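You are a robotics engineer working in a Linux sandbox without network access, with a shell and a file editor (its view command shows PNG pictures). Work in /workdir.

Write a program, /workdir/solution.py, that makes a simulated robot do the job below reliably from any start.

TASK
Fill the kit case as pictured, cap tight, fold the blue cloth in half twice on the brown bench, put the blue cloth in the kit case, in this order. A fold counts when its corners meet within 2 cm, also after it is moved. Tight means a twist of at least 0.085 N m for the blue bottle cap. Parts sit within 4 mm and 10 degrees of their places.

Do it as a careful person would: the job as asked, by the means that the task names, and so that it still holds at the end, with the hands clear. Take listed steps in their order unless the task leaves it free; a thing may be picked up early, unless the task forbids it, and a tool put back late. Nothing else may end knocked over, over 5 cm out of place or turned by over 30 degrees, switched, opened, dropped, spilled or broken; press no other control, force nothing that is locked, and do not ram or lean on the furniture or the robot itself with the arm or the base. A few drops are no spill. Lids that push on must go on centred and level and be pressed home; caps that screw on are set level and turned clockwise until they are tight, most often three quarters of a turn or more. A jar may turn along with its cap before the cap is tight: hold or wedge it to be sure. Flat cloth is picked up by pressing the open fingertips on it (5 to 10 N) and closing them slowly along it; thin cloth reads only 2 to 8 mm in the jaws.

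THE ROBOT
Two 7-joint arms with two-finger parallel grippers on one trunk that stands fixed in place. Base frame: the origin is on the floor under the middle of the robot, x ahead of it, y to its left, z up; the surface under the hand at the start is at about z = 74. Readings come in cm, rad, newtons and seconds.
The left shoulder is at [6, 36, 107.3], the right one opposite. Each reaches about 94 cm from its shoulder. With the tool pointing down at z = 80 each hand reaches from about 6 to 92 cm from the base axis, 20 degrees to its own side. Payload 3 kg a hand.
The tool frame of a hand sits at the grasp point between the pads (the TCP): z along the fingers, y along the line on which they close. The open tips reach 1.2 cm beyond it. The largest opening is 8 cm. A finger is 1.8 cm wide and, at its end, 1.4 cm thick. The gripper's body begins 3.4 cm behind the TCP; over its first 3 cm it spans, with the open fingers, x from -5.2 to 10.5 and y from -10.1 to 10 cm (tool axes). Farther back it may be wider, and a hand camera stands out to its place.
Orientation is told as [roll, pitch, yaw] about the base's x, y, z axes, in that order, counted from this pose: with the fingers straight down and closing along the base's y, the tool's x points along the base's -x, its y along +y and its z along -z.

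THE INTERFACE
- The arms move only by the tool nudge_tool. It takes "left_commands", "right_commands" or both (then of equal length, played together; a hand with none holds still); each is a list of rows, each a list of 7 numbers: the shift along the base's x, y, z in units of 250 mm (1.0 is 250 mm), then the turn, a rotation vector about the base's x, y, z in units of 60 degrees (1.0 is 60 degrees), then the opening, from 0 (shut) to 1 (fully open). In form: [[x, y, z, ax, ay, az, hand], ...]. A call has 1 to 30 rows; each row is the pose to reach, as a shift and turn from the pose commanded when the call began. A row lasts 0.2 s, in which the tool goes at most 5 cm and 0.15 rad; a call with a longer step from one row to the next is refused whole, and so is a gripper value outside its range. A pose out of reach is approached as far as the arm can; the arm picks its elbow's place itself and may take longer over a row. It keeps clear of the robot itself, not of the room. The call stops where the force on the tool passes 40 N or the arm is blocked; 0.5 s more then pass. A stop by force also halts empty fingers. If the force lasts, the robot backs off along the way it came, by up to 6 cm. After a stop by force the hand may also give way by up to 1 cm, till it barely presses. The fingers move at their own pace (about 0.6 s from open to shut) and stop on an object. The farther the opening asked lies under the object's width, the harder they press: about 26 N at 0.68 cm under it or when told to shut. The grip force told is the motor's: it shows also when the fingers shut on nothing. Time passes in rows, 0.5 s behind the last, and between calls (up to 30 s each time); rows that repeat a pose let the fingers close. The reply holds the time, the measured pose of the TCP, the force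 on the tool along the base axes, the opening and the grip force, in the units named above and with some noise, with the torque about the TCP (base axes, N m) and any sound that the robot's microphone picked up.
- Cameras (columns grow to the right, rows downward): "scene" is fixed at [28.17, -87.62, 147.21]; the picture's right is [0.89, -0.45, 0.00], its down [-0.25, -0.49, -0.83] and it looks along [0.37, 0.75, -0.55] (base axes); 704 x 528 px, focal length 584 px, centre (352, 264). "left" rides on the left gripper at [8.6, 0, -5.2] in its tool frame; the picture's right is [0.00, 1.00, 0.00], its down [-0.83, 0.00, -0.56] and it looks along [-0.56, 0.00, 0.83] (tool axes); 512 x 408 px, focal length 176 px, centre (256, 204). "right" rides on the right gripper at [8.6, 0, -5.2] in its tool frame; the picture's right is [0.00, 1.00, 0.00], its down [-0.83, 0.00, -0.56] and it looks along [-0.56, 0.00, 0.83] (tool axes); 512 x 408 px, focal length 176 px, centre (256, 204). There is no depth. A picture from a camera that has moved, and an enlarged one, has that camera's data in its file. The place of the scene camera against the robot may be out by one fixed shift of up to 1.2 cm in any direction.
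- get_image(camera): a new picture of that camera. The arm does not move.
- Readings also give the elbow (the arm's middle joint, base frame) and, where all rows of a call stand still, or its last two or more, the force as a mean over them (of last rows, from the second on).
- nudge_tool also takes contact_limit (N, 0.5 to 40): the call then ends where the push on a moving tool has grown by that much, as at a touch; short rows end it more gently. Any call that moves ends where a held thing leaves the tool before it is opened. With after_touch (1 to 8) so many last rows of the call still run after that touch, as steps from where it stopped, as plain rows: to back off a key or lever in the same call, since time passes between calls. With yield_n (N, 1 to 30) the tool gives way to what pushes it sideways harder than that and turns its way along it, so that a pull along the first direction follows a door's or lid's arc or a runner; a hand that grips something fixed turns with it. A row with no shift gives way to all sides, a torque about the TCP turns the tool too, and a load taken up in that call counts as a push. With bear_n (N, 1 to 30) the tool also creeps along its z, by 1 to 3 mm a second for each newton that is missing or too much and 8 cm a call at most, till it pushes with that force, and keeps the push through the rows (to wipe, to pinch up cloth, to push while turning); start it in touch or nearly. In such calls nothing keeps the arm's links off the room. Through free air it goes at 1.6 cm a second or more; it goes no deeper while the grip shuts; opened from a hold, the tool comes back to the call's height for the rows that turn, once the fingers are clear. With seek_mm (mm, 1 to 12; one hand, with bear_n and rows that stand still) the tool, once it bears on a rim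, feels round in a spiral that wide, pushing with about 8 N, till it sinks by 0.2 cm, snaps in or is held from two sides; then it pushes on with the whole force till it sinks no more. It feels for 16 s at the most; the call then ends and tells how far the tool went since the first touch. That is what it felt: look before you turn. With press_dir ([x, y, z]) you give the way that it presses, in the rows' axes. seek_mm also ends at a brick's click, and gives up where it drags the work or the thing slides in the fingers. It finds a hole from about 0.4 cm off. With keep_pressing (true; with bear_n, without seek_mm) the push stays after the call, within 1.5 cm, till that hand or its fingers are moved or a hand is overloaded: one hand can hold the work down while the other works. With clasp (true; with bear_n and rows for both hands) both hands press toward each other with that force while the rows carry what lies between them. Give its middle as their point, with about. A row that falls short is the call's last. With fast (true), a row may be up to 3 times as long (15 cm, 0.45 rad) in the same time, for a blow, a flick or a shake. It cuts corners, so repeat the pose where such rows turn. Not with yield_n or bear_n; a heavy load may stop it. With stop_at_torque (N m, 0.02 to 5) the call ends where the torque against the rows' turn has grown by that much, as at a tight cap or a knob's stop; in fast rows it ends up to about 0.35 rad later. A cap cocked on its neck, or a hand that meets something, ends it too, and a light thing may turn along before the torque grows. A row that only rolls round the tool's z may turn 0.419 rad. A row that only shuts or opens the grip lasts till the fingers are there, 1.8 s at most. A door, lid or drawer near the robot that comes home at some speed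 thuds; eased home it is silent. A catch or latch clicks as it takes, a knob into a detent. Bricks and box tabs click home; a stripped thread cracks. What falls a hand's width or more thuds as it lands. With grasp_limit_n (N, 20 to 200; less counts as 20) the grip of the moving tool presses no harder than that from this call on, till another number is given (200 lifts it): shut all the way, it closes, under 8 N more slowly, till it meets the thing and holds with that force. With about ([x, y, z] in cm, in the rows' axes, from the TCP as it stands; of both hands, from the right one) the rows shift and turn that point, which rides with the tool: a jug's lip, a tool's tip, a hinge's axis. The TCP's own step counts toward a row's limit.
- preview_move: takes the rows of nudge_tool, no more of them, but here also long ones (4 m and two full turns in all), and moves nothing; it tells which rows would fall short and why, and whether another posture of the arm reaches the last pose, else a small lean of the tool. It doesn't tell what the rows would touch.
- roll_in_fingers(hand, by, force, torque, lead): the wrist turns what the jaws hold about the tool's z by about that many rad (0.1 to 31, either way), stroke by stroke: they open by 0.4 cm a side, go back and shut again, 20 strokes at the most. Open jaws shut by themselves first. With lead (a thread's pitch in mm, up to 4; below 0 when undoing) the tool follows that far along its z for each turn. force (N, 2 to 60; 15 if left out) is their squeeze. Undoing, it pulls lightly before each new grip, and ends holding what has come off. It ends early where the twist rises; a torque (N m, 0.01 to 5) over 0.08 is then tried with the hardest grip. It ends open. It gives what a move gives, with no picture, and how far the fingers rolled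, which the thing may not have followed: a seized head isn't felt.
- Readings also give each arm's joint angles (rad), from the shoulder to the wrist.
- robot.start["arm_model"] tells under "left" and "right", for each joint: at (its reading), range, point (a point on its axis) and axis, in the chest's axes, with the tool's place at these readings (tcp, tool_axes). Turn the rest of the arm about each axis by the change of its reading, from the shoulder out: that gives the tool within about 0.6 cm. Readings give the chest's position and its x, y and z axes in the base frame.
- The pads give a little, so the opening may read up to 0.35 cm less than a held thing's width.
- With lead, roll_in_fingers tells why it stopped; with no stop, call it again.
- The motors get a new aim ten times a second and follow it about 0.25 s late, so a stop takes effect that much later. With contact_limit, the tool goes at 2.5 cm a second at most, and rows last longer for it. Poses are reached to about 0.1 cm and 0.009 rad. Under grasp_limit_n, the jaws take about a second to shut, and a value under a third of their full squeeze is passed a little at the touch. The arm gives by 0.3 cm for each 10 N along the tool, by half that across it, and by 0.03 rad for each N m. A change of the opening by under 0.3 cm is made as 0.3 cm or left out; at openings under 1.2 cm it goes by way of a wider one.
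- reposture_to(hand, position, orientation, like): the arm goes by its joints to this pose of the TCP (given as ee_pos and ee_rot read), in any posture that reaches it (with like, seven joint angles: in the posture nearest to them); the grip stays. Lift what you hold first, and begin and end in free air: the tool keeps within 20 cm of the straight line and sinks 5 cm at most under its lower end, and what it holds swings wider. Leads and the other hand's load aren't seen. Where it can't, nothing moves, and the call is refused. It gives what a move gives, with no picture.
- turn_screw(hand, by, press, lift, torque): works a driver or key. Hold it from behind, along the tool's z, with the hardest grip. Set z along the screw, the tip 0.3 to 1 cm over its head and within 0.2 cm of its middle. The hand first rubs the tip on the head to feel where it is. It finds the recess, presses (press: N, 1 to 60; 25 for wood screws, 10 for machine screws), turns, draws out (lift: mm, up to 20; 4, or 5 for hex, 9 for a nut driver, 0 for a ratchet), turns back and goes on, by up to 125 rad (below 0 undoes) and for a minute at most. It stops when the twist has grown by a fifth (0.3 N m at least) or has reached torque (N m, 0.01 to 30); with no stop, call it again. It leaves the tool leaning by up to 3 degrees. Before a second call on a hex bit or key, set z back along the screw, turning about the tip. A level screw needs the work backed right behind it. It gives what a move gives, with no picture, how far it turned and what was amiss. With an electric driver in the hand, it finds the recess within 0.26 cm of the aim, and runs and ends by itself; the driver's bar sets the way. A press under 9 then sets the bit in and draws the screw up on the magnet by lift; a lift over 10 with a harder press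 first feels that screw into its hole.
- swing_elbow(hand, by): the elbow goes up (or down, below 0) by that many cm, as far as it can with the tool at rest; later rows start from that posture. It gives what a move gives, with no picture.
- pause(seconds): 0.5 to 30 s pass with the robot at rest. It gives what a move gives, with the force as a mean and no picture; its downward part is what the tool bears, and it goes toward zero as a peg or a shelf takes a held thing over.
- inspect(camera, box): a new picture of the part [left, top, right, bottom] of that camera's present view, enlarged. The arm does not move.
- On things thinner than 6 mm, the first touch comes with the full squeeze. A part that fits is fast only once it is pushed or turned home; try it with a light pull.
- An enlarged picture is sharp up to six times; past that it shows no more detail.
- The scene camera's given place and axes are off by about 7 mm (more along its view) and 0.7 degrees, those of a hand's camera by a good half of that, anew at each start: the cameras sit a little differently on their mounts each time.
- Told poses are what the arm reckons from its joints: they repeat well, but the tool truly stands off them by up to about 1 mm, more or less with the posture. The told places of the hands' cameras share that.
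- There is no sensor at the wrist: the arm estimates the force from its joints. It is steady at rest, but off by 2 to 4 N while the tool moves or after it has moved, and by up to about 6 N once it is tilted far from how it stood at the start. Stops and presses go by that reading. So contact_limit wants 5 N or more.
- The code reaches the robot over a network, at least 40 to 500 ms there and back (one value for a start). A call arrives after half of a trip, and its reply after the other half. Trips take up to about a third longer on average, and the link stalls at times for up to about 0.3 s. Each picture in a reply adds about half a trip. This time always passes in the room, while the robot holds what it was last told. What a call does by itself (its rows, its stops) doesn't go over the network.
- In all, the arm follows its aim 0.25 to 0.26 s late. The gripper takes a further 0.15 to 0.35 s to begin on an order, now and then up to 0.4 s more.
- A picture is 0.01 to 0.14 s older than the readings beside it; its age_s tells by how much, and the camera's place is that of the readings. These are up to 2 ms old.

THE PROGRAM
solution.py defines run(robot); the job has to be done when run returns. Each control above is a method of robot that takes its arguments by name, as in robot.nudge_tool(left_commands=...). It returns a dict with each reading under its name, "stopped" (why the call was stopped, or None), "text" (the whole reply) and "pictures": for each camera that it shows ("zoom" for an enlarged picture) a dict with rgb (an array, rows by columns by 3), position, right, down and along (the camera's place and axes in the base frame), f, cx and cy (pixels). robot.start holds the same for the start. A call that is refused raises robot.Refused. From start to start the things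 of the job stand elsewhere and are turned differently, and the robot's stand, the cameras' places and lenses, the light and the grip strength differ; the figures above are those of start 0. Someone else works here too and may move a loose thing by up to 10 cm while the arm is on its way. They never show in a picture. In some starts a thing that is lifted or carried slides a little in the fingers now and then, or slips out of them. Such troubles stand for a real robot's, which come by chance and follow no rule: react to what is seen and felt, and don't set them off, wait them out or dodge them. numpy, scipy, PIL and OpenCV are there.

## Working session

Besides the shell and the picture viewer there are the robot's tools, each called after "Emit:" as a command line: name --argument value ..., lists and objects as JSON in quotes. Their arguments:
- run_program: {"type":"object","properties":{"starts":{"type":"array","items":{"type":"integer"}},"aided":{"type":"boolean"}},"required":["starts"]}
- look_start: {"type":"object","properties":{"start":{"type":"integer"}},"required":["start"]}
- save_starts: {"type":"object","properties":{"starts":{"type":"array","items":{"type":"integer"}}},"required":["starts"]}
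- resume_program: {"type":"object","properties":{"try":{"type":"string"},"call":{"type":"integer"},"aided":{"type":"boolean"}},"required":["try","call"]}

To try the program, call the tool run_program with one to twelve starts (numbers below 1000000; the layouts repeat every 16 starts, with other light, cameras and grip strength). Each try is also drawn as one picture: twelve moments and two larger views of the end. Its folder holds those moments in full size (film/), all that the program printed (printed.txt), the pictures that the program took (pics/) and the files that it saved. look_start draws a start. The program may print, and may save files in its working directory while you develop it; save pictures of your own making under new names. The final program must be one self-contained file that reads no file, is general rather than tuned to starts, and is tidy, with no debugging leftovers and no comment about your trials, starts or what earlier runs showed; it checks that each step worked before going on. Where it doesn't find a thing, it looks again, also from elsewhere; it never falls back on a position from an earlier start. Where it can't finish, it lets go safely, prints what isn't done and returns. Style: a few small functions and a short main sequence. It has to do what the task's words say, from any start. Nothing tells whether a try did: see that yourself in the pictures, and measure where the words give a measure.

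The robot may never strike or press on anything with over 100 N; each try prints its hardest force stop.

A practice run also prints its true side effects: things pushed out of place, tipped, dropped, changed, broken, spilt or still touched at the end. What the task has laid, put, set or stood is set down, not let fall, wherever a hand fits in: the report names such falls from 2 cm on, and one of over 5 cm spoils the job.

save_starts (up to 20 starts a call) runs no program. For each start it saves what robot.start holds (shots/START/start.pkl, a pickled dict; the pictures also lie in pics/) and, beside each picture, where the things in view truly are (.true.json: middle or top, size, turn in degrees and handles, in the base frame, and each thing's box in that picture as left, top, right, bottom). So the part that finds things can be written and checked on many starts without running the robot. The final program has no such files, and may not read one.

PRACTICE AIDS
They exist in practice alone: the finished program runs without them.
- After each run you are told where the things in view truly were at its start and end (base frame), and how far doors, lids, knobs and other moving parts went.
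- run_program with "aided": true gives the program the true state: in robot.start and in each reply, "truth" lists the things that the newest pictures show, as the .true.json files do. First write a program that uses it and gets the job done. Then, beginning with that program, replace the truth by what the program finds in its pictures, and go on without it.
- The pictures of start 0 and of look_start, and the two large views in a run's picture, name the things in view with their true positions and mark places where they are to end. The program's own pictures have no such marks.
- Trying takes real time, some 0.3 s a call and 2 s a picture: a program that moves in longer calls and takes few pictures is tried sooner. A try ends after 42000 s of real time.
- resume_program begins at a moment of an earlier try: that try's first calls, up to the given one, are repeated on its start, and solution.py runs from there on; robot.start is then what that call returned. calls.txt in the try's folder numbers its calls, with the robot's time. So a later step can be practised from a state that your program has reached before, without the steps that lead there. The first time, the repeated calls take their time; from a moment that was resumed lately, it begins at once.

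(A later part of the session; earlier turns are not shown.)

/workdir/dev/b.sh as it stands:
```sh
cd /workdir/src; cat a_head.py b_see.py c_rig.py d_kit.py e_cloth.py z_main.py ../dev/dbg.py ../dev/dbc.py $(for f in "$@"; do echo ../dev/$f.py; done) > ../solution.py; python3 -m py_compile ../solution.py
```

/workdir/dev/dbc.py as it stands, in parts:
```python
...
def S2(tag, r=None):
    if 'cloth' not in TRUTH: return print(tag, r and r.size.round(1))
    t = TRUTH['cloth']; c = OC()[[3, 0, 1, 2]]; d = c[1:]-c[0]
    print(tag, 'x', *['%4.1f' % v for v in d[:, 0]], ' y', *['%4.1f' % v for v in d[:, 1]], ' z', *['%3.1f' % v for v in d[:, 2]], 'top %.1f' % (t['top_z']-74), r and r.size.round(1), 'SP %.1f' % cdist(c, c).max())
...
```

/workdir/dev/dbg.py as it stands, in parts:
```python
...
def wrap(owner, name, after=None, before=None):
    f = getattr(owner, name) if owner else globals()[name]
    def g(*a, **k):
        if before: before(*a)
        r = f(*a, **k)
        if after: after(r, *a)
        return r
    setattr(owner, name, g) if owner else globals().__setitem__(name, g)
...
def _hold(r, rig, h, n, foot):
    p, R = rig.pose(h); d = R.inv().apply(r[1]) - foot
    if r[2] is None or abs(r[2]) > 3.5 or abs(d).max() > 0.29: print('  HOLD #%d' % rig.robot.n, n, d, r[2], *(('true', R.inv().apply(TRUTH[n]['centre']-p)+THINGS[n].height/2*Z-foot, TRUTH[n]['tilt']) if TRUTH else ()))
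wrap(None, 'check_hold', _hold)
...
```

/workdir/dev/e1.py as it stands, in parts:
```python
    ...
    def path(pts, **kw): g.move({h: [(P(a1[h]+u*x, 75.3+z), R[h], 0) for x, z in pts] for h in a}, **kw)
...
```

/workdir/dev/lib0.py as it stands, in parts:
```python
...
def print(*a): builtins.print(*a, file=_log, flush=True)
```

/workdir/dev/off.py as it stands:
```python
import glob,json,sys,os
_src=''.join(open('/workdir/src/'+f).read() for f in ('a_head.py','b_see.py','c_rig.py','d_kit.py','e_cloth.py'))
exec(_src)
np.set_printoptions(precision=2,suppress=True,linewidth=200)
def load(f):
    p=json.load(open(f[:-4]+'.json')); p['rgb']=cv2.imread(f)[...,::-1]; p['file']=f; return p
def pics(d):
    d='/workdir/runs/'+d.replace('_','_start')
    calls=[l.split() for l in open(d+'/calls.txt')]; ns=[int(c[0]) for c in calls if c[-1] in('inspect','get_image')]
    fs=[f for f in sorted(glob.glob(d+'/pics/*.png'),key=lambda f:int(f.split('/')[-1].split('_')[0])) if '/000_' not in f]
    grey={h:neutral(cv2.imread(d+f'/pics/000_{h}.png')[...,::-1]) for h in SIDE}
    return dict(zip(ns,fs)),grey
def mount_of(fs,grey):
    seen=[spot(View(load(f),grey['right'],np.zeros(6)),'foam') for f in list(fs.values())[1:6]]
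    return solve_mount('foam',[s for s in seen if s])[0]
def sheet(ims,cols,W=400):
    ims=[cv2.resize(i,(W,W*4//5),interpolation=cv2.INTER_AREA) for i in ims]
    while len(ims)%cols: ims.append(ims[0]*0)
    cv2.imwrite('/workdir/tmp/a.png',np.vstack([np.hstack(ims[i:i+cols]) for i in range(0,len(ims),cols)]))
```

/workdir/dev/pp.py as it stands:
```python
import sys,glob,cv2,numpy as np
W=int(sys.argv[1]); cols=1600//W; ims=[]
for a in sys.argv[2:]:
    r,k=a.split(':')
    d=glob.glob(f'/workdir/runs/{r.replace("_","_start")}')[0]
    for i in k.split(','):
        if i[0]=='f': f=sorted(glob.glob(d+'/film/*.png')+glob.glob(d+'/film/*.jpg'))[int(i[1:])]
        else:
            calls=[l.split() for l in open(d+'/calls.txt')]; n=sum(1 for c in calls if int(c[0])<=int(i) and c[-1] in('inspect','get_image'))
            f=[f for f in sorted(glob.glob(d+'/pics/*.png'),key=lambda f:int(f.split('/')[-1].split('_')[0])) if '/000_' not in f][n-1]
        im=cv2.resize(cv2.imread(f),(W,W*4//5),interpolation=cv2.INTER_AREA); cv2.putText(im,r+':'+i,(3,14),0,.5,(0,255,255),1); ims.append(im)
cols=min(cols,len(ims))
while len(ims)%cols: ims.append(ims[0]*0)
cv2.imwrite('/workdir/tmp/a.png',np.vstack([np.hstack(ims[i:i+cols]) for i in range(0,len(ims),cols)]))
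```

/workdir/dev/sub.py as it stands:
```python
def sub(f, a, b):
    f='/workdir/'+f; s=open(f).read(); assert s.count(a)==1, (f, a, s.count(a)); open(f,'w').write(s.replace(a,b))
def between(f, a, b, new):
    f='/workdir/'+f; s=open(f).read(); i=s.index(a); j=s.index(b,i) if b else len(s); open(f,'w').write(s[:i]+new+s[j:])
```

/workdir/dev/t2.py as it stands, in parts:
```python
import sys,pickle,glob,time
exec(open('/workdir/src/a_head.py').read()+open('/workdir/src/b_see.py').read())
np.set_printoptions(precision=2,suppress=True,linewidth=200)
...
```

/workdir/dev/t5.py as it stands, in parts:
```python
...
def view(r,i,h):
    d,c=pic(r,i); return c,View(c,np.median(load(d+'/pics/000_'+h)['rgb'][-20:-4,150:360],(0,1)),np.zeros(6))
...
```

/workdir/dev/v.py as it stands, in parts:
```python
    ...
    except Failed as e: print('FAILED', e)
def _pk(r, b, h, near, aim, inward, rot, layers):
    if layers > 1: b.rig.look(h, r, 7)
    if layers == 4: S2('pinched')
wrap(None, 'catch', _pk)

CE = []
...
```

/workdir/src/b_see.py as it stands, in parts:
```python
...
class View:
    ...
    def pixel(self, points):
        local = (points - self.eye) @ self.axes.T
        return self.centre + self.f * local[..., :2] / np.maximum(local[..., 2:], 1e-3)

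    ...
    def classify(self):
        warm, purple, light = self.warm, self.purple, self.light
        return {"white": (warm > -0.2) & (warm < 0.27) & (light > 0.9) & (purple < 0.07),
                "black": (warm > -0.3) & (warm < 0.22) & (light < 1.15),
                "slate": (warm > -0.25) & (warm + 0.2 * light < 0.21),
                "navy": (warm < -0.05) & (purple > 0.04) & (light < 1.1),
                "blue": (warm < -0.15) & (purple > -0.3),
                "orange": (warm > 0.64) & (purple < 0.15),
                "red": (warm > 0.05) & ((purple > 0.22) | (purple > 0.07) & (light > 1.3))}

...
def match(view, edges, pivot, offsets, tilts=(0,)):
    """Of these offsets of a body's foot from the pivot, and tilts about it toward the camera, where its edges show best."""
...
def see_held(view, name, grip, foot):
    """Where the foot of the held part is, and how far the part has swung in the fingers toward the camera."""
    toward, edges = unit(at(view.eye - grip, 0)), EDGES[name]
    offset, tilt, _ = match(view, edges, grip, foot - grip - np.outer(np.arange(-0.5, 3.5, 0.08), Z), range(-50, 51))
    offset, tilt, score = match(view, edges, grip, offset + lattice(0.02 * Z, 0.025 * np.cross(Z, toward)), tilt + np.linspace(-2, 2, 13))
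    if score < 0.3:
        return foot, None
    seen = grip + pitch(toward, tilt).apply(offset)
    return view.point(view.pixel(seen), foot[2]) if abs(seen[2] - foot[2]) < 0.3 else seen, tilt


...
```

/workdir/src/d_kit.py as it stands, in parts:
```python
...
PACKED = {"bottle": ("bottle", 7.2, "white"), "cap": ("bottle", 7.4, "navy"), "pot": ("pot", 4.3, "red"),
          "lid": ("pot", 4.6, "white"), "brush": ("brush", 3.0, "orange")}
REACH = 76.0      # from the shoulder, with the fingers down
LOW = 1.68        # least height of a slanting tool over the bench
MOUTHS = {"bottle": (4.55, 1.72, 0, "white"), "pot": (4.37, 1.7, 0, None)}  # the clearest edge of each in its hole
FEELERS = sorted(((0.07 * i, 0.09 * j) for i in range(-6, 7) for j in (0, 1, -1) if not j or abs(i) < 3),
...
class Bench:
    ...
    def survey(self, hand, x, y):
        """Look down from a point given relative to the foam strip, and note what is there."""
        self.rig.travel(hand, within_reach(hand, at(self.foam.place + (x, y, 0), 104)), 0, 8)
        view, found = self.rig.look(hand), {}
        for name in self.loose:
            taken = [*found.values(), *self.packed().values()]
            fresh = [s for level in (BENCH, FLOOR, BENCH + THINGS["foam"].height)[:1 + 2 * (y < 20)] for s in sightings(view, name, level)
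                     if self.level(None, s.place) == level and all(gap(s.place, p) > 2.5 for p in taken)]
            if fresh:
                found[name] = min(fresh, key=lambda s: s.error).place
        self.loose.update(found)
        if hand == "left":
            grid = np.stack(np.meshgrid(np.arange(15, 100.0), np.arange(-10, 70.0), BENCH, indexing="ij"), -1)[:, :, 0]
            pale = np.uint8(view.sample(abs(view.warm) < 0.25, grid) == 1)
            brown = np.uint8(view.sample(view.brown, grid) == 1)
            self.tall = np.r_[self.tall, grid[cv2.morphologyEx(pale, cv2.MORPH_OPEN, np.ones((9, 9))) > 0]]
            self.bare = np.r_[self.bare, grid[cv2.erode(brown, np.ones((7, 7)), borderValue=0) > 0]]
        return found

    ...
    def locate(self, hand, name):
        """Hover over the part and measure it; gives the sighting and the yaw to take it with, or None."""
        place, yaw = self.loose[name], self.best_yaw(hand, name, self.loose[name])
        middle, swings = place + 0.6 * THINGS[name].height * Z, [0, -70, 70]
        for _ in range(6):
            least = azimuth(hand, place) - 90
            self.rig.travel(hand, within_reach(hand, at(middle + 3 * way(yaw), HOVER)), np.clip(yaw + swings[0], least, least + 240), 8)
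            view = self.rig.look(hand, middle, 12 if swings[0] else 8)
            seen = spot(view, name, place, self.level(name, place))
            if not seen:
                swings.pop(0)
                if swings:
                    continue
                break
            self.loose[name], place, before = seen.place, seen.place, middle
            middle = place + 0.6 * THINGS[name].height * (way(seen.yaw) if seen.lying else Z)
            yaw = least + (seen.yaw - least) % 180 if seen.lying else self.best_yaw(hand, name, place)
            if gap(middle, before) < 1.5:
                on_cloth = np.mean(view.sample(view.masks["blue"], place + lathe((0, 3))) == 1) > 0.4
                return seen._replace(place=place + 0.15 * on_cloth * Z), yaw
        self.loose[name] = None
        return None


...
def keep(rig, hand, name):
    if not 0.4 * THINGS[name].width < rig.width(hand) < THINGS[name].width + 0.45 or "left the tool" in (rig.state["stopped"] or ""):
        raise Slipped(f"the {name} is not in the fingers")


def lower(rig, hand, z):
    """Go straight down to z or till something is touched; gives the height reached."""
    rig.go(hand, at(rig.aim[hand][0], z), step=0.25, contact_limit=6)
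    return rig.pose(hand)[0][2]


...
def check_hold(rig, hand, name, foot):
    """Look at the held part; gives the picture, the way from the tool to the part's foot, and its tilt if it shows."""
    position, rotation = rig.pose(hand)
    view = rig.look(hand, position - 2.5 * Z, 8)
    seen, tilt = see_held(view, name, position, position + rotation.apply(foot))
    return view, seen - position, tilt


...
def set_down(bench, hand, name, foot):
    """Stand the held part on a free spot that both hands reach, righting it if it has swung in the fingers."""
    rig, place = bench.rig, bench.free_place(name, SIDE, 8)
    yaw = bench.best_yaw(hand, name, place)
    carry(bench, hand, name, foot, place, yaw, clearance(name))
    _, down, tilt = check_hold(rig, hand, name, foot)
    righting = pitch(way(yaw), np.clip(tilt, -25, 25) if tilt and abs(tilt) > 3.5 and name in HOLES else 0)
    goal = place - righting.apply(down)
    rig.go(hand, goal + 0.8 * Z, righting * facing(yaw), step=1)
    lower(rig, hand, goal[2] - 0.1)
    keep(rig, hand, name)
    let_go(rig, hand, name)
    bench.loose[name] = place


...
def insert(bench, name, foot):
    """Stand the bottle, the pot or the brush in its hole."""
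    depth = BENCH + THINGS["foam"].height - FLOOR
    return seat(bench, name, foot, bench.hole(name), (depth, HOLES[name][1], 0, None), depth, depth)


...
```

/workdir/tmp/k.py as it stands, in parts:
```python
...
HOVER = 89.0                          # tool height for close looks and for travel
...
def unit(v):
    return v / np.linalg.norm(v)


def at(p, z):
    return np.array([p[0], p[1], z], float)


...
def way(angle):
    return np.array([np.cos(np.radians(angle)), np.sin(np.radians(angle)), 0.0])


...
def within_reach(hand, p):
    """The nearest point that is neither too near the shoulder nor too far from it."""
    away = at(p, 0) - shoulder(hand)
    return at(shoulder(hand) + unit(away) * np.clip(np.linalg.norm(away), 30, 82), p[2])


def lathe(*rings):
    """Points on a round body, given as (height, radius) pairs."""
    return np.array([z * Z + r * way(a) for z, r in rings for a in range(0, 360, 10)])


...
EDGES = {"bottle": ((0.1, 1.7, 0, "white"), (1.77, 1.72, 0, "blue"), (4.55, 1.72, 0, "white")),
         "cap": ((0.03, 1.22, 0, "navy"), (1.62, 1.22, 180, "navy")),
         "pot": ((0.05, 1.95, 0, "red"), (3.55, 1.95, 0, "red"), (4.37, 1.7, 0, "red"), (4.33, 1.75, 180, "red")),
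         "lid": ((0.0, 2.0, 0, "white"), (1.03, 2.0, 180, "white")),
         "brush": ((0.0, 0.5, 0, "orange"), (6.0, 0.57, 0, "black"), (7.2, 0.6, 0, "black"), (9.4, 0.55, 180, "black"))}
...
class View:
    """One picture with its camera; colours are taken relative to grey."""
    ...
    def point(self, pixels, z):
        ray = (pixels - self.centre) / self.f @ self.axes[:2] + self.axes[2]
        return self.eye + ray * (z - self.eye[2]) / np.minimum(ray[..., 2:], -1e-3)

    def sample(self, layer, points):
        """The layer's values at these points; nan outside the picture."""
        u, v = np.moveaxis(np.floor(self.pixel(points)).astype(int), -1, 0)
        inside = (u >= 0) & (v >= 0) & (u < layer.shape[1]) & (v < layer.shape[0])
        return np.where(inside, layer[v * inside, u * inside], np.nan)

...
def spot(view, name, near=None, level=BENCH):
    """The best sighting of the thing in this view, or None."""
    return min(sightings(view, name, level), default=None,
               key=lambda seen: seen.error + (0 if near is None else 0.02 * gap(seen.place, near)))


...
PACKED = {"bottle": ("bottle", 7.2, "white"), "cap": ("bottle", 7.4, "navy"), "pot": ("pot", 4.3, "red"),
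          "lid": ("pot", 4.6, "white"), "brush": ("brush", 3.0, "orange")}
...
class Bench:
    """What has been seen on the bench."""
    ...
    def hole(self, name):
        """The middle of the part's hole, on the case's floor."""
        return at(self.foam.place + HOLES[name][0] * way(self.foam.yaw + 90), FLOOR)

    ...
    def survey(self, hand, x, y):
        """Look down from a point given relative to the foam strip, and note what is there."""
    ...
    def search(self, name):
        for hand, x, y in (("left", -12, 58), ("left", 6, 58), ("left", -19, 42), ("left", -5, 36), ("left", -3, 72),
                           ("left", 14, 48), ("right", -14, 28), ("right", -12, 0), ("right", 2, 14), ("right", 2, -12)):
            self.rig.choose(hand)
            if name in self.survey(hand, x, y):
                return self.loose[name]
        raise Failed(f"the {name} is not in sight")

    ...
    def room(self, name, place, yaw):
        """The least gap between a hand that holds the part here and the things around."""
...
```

```bash
cd /workdir && ls shots | head -30 | tr '\n' ' '; python3 - <<'E'
import json,glob,numpy as np
for s in range(16):
    fs=glob.glob(f'/workdir/shots/{s}/pics/*true.json')
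    T={}
    for f in fs:
        j=json.load(open(f)); j=j if isinstance(j,list) else j.get('things',j)
        for t in j:
            if 'centre' in t: T[t['name']]=t
    if not T: continue
    c=np.array(T['kit case']['centre']); fx=c[0]+10.35
    L=T.get('care kit leaflet')
    out=[]
    for n in ('silver dip bottle','blue bottle cap','red polish pot','white pot lid','round brush'):
        if n in T:
            p=np.array(T[n]['centre']); d=np.hypot(p[0]-6,p[1]+36)
            out.append('%s %.0f/%.0f'%(n.split()[-1],p[0]-fx,d))
    print(s,out, L and (np.round(np.array(L['centre'][:2])-(fx,c[1])).tolist(),L['size']))
E
cat > tmp/t.py <<'E'
exec(open('/workdir/dev/off.py').read())
import re
for s in (209,228,258,272,274,278,282,283):
    fs,grey=pics(f'150_{s}'); log=open(f'/workdir/runs/150_start{s}/log.txt').read()
    m=np.array(eval(re.search(r'mount (\[.*?\])',log).group(1)))
    v=View(load(list(fs.values())[-1]),grey['right'],m); b=Bench(None); b.foam=spot(v,'foam')
    print(s,[(round(float(np.mean(v.sample(v.warm,b.hole('brush')+lathe((h,.3))))),2),round(float(np.mean(v.sample(v.purple,b.hole('brush')+lathe((h,.3))))),2),round(float(np.mean(v.sample(v.masks['orange'],b.hole('brush')+lathe((h,.3))))),1)) for h in (2.6,3,3.5,4,4.5)], 'foam',np.mean(v.sample(v.warm,b.hole('brush')+lathe((2.4,1.5)))).round(2), [round(float(np.mean(v.sample(v.masks[PACKED[n][2]], b.hole(PACKED[n][0]) + lathe((PACKED[n][1], 0.3))) == 1)),1) for n in ('cap','lid')])
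E
python3 tmp/t.py
```

```text
0 1 10 11 12 13 14 15 2 3 4 5 6 7 8 9 0 ['bottle 12/105', 'cap -17/76', 'pot -17/85', 'lid -7/83', 'brush 11/97'] None
1 ['bottle -19/83', 'cap -22/75', 'pot -9/83', 'lid 2/97', 'brush -2/85'] None
2 ['bottle -12/81', 'cap -9/67', 'pot -15/65', 'lid -3/76', 'brush 4/84'] ([23.0, 40.0], [42.0, 19.3, 26.5])
3 ['bottle -20/71', 'cap 6/97', 'pot 10/82', 'lid -19/83', 'brush -7/84'] None
4 ['bottle -17/83', 'cap -2/82', 'pot -8/77', 'lid -18/76', 'brush -1/88'] ([26.0, 41.0], [42.0, 19.3, 26.5])
5 ['bottle -12/74', 'cap 4/84', 'pot 7/92', 'lid -15/84', 'brush -9/81'] ([24.0, 35.0], [42.0, 19.3, 26.5])
6 ['bottle -12/65', 'cap -21/62', 'pot -7/75', 'lid 20/87', 'brush 11/88'] ([23.0, 22.0], [42.0, 19.3, 26.5])
7 ['bottle -11/90', 'cap -1/71', 'pot -16/77', 'lid -18/66', 'brush 10/80'] ([27.0, 22.0], [42.0, 19.3, 26.5])
8 ['bottle -17/75', 'cap -22/64', 'pot -11/73', 'lid 5/96', 'brush 10/87'] ([23.0, 18.0], [42.0, 19.3, 26.5])
9 ['bottle -17/72', 'cap -8/79', 'pot -26/69', 'lid -0/82', 'brush 7/85'] ([24.0, 33.0], [42.0, 19.3, 26.5])
10 ['bottle -20/80', 'cap -16/97', 'pot -10/81', 'lid -24/71', 'brush -8/88'] None
11 ['bottle -12/75', 'cap -7/81', 'pot -20/67', 'lid 0/81', 'brush 10/79'] ([24.0, 21.0], [42.0, 19.3, 26.5])
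12 ['bottle 5/87', 'cap -1/86', 'pot -11/72', 'lid -14/75', 'brush 11/86'] ([25.0, 25.0], [42.0, 19.3, 26.5])
13 ['bottle -15/82', 'cap -17/70', 'pot -10/77', 'lid 0/92', 'brush -0/80'] None
14 ['bottle 13/86', 'cap -18/71', 'pot 9/90', 'lid -9/70', 'brush 2/78'] ([21.0, 28.0], [42.0, 19.3, 26.5])
15 ['bottle 9/88', 'cap -16/60', 'pot -9/77', 'lid -24/60', 'brush 9/76'] ([24.0, 17.0], [42.0, 19.3, 26.5])
209 [(0.73, -0.07, 1.0), (0.74, -0.07, 1.0), (0.72, -0.08, 0.9), (0.56, -0.03, 0.6), (0.41, 0.0, 0.4)] foam -0.03 [1.0, 1.0]
228 [(0.75, -0.1, 1.0), (0.78, -0.11, 1.0), (0.76, -0.1, 1.0), (0.62, -0.06, 0.7), (0.46, -0.03, 0.5)] foam -0.04 [1.0, 1.0]
258 [(0.69, -0.08, 1.0), (0.69, -0.08, 1.0), (0.64, -0.06, 0.8), (0.48, -0.03, 0.5), (0.33, -0.0, 0.3)] foam -0.07 [1.0, 1.0]
272 [(0.72, -0.11, 1.0), (0.73, -0.1, 1.0), (0.73, -0.1, 1.0), (0.61, -0.07, 0.6), (0.42, -0.04, 0.4)] foam -0.03 [1.0, 1.0]
274 [(0.67, -0.06, 0.8), (0.68, -0.07, 1.0), (0.66, -0.06, 0.8), (0.53, -0.03, 0.6), (0.39, 0.0, 0.4)] foam -0.06 [1.0, 1.0]
278 [(0.66, -0.07, 0.7), (0.67, -0.08, 0.8), (0.65, -0.08, 0.8), (0.51, -0.04, 0.6), (0.36, -0.02, 0.3)] foam -0.04 [1.0, 1.0]
282 [(0.73, -0.09, 1.0), (0.72, -0.08, 0.9), (0.59, -0.04, 0.6), (0.45, -0.01, 0.5), (0.3, 0.03, 0.1)] foam -0.02 [1.0, 1.0]
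283 [(0.71, -0.1, 1.0), (0.73, -0.1, 1.0), (0.72, -0.1, 1.0), (0.61, -0.07, 0.7), (0.42, -0.04, 0.5)] foam -0.06 [1.0, 1.0]
```

```bash
cd /workdir; grep locate runs/150_start278/log.txt; cat > tmp/t.py <<'E'
exec(open('/workdir/dev/off.py').read())
fs,grey=pics('150_278'); print(list(fs))
E
python3 tmp/t.py
```

```text
64 locate #36 right bottle [-0.01 -0.03] 75 
111 locate #63 right cap [-0.02 -0.09] 83 
195 locate #108 right pot [-0.08  0.01] 76 
240 locate #135 left lid [-0.14 -0.08] -55 
279 locate #156 right lid [-0.01  0.  ] 83 
330 locate #187 left brush [0.04 0.01] 13 
364 locate #206 right brush [-0.03 -0.06] 83 
[3, 5, 7, 9, 11, 13, 16, 19, 21, 23, 25, 27, 29, 31, 33, 36, 49, 61, 63, 75, 106, 108, 122, 132, 135, 148, 156, 169, 183, 187, 198, 206, 218, 231]
```

```bash
cd /workdir && python3 dev/pp.py 520 150_278:19,135,148,f6,f7,f8
```

```text
(no output)
```

View /workdir/tmp/a.png

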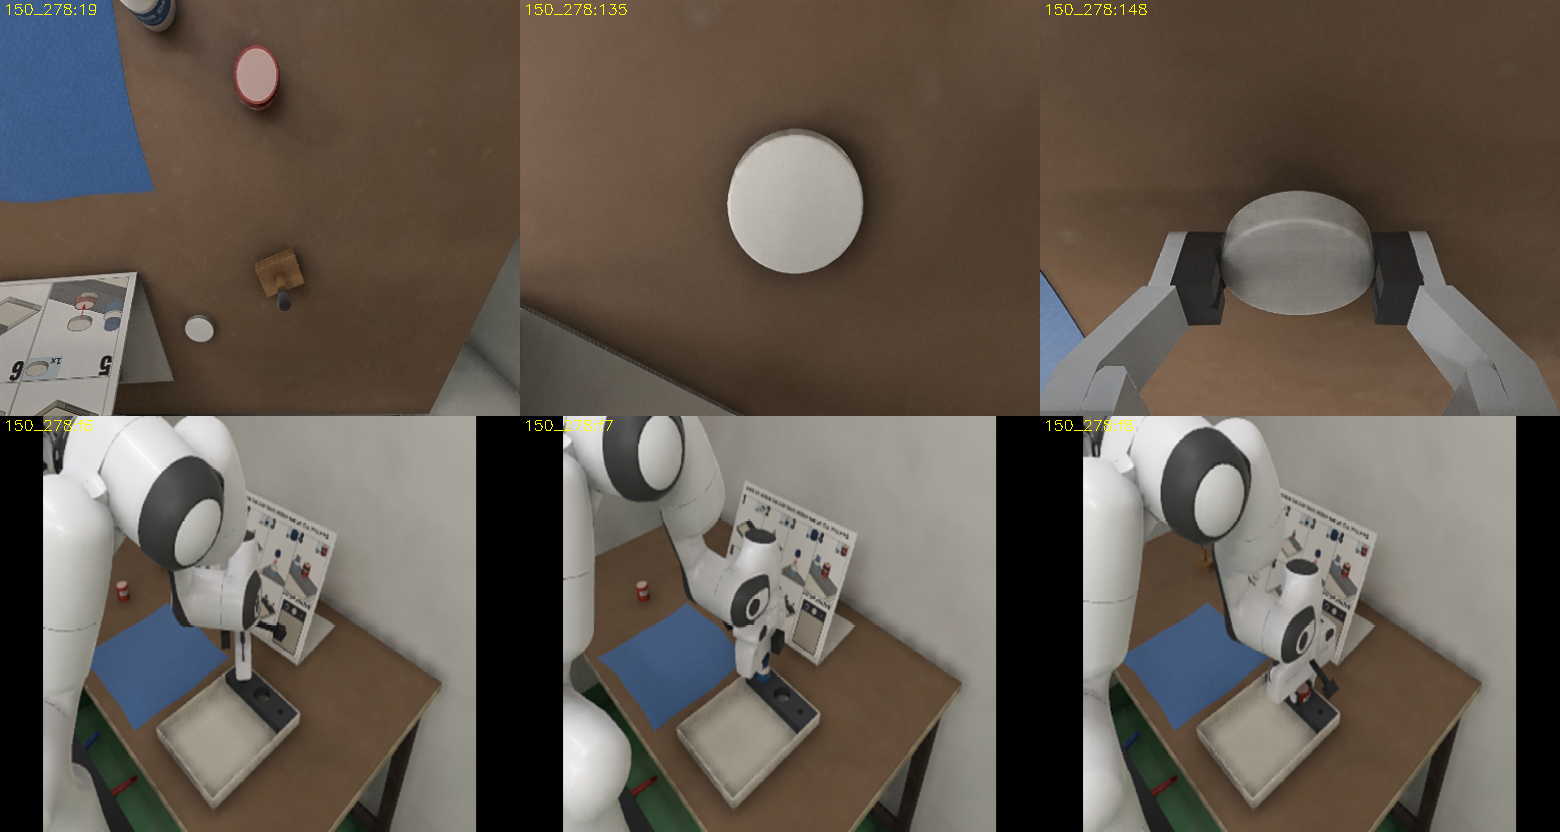

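```bash
cd /workdir && cat > tmp/t.py <<'E'
exec(open('/workdir/dev/off.py').read())
fs,grey=pics('150_278')
class R:
    def travel(s,*a): pass
    def look(s,h): return View(load(fs[19]),grey['left'],np.zeros(6))
b=Bench(R()); b.foam=spot(View(load(fs[16]),grey['right'],np.zeros(6)),'foam')
print(b.survey('left',6,58)); b.stand=at((65.8,28.7),74); b.loose={'brush':b.stand,'lid':b.loose['lid']}
t=b.tall; t=t[t[:,1]<30]
for x in np.unique(t[:,0])[::2]: print(x,t[t[:,0]==x,1].max(),end='; ')
p=at((74.8,17.6),74)
print([(y,round(b.room('lid',p,y),1),round(b.room('lid',p+3*way(y),y),1)) for y in range(-100,126,15)])
v=View(load(fs[135]),grey['left'],np.zeros(6)); h,w=v.warm.shape; print(v.point(np.array([[0,305/416*h],[222/520*w,h]]),74.2))
v=View(load(fs[19]),grey['left'],np.zeros(6)); h,w=v.warm.shape; print(v.point(np.array([[136/520*w,272/416*h],[173/520*w,381/416*h]]),74.2))
E
python3 tmp/t.py
```

```text
{'pot': array([47.34, 25.51, 74.  ]), 'lid': array([74.38, 16.99, 74.  ]), 'brush': array([65.73, 28.32, 74.  ])}
68.0 0.0; 70.0 0.0; 72.0 3.0; 74.0 3.0; 76.0 10.0; 78.0 10.0; 80.0 10.0; 82.0 10.0; 84.0 10.0; 86.0 2.0; 88.0 0.0; 90.0 0.0; 92.0 -1.0; 94.0 -2.0; [(-100, np.float64(2.4), np.float64(-0.4)), (-85, 2.5, np.float64(1.1)), (-70, 2.5, np.float64(0.7)), (-55, 2.5, np.float64(-0.2)), (-40, np.float64(1.5), np.float64(-1.5)), (-25, np.float64(-0.1), np.float64(-3.1)), (-10, np.float64(-2.0), np.float64(-3.0)), (5, np.float64(-2.5), np.float64(-2.3)), (20, np.float64(-2.2), np.float64(-1.5)), (35, np.float64(-1.8), np.float64(-0.4)), (50, np.float64(-1.0), np.float64(0.8)), (65, np.float64(0.3), np.float64(0.4)), (80, np.float64(-1.5), np.float64(-0.2)), (95, np.float64(-2.5), np.float64(0.1)), (110, np.float64(-2.5), np.float64(-0.3)), (125, np.float64(-1.9), np.float64(-0.0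))]
[[68.63  9.38 74.2 ]
 [77.3   9.86 74.2 ]]
[[65.84  9.7  74.2 ]
 [85.03 11.22 74.2 ]]
```

```bash
cd /workdir && python3 - <<'E'
import sys; sys.path.insert(0,'dev')
from sub import *
f='src/d_kit.py'
sub(f,'''"brush": ("brush", 3.0, "orange")}''','''"brush": ("brush", 3.0, "wood")}''')
sub('src/b_see.py','''                "orange":''','''                "wood": warm > 0.35,
                "orange":''')
sub(f,'''MOUTHS = {"bottle": (4.55,''','''MOUTHS = {"bottle": (4.49,''')
sub(f,"view = rig.look(hand, position - 2.5 * Z, 8)","view = rig.look(hand, position - Z, 8)")
sub('src/b_see.py','''    toward, edges = unit(at(view.eye - grip, 0)), EDGES[name]
    offset, tilt, _ = match(view, edges, grip, foot - grip - np.outer(np.arange(-0.5, 3.5, 0.08), Z), range(-50, 51))''','''    toward, edges, most = unit(at(view.eye - grip, 0)), EDGES[name], 10 if name == "brush" else 45
    offset, tilt, _ = match(view, edges, grip, foot - grip - np.outer(np.arange(-0.5, 3.5, 0.08), Z), range(-most, most + 1))''')
sub(f,"pale = np.uint8(view.sample(abs(view.warm) < 0.25, grid) == 1)","pale = cv2.medianBlur(np.uint8(view.sample((view.warm > -0.25) & (view.warm < 0.25 + 0.2 * (view.light > 1.8)), grid) == 1), 3)")
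sub(f,"""            self.rig.travel(hand, within_reach(hand, at(middle + 3 * way(yaw), HOVER)), np.clip""","""            ahead = 3 * way(yaw) * (cdist([place], self.tall).min(initial=99) > 14)
            self.rig.travel(hand, within_reach(hand, at(middle + ahead, HOVER)), np.clip""")
E
cat > tmp/t.py <<'E'
exec(open('/workdir/dev/off.py').read())
ims=[]
for r in ['150_278','150_283','150_274','150_209','150_228','150_272','150_282','149_147','149_156','149_157']:
    fs,grey=pics(r); k=list(fs)
    for i in range(6,10):
        p=load(fs[k[i]])
        if p['position'][1]>5: break
    class R:
        def travel(s,*a): pass
        def look(s,h): return View(p,grey['left'],np.zeros(6))
    b=Bench(R()); b.foam=spot(View(load(fs[k[i-1]]),grey['right'],np.zeros(6)),'foam')
    b.survey('left',6,58); v=b.rig.look(0); im=p['rgb'][...,::-1].copy()
    for u in v.pixel(b.tall): cv2.circle(im,tuple(np.int32(u)),3,(0,0,255),-1)
    ims.append(im)
sheet(ims,5,320)
E
python3 tmp/t.py
```

```text
(no output)
```

View /workdir/tmp/a.png

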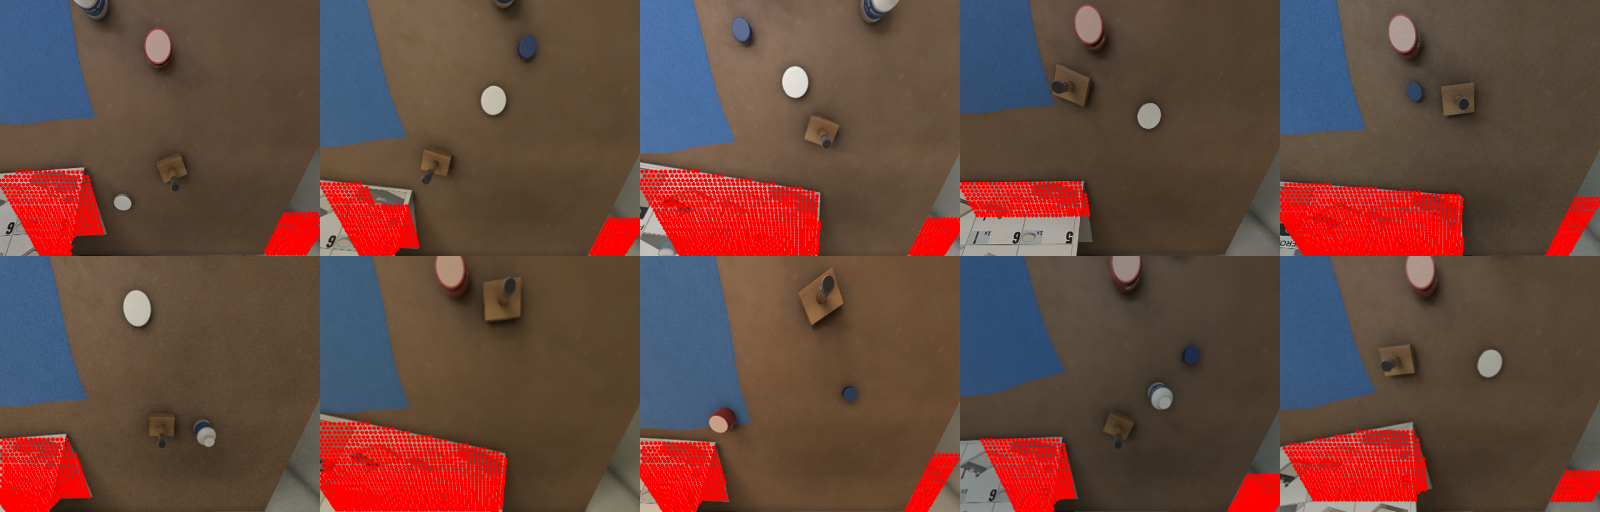

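```bash
cd /workdir && python3 - <<'E'
import sys; sys.path.insert(0,'dev')
from sub import *
f='src/d_kit.py'
sub(f,"pale = cv2.medianBlur(np.uint8(view.sample((view.warm > -0.25) & (view.warm < 0.25 + 0.2 * (view.light > 1.8)), grid) == 1), 3)",'''pale = cv2.medianBlur(np.uint8(view.sample(view.masks["pale"], grid) == 1), 5)''')
sub('src/b_see.py','''                "wood":''','''                "pale": (warm > -0.25) & (warm < np.where(light > 1.4, 0.45, 0.25)),
                "wood":''')
sub(f,"""    lower(rig, hand, goal[2] - 0.1)
    keep(rig, hand, name)
    let_go""","""    lower(rig, hand, goal[2] - 0.3)
    keep(rig, hand, name)
    let_go""")
sub('dev/dbg.py',"if r[2] is None or abs(r[2]) > 3.5 or abs(d).max() > 0.29","if r[2] is None or abs(r[2]) > 3.5 or abs(d).max() > 0.25")
open('dev/full.py','w').write('''
def _pk(r, b, h, near, aim, inward, rot, layers):
    if layers == 4: S2('pinched')
wrap(None, 'catch', _pk)
''')
E
sh dev/b.sh full
```

```text
(no output)
```

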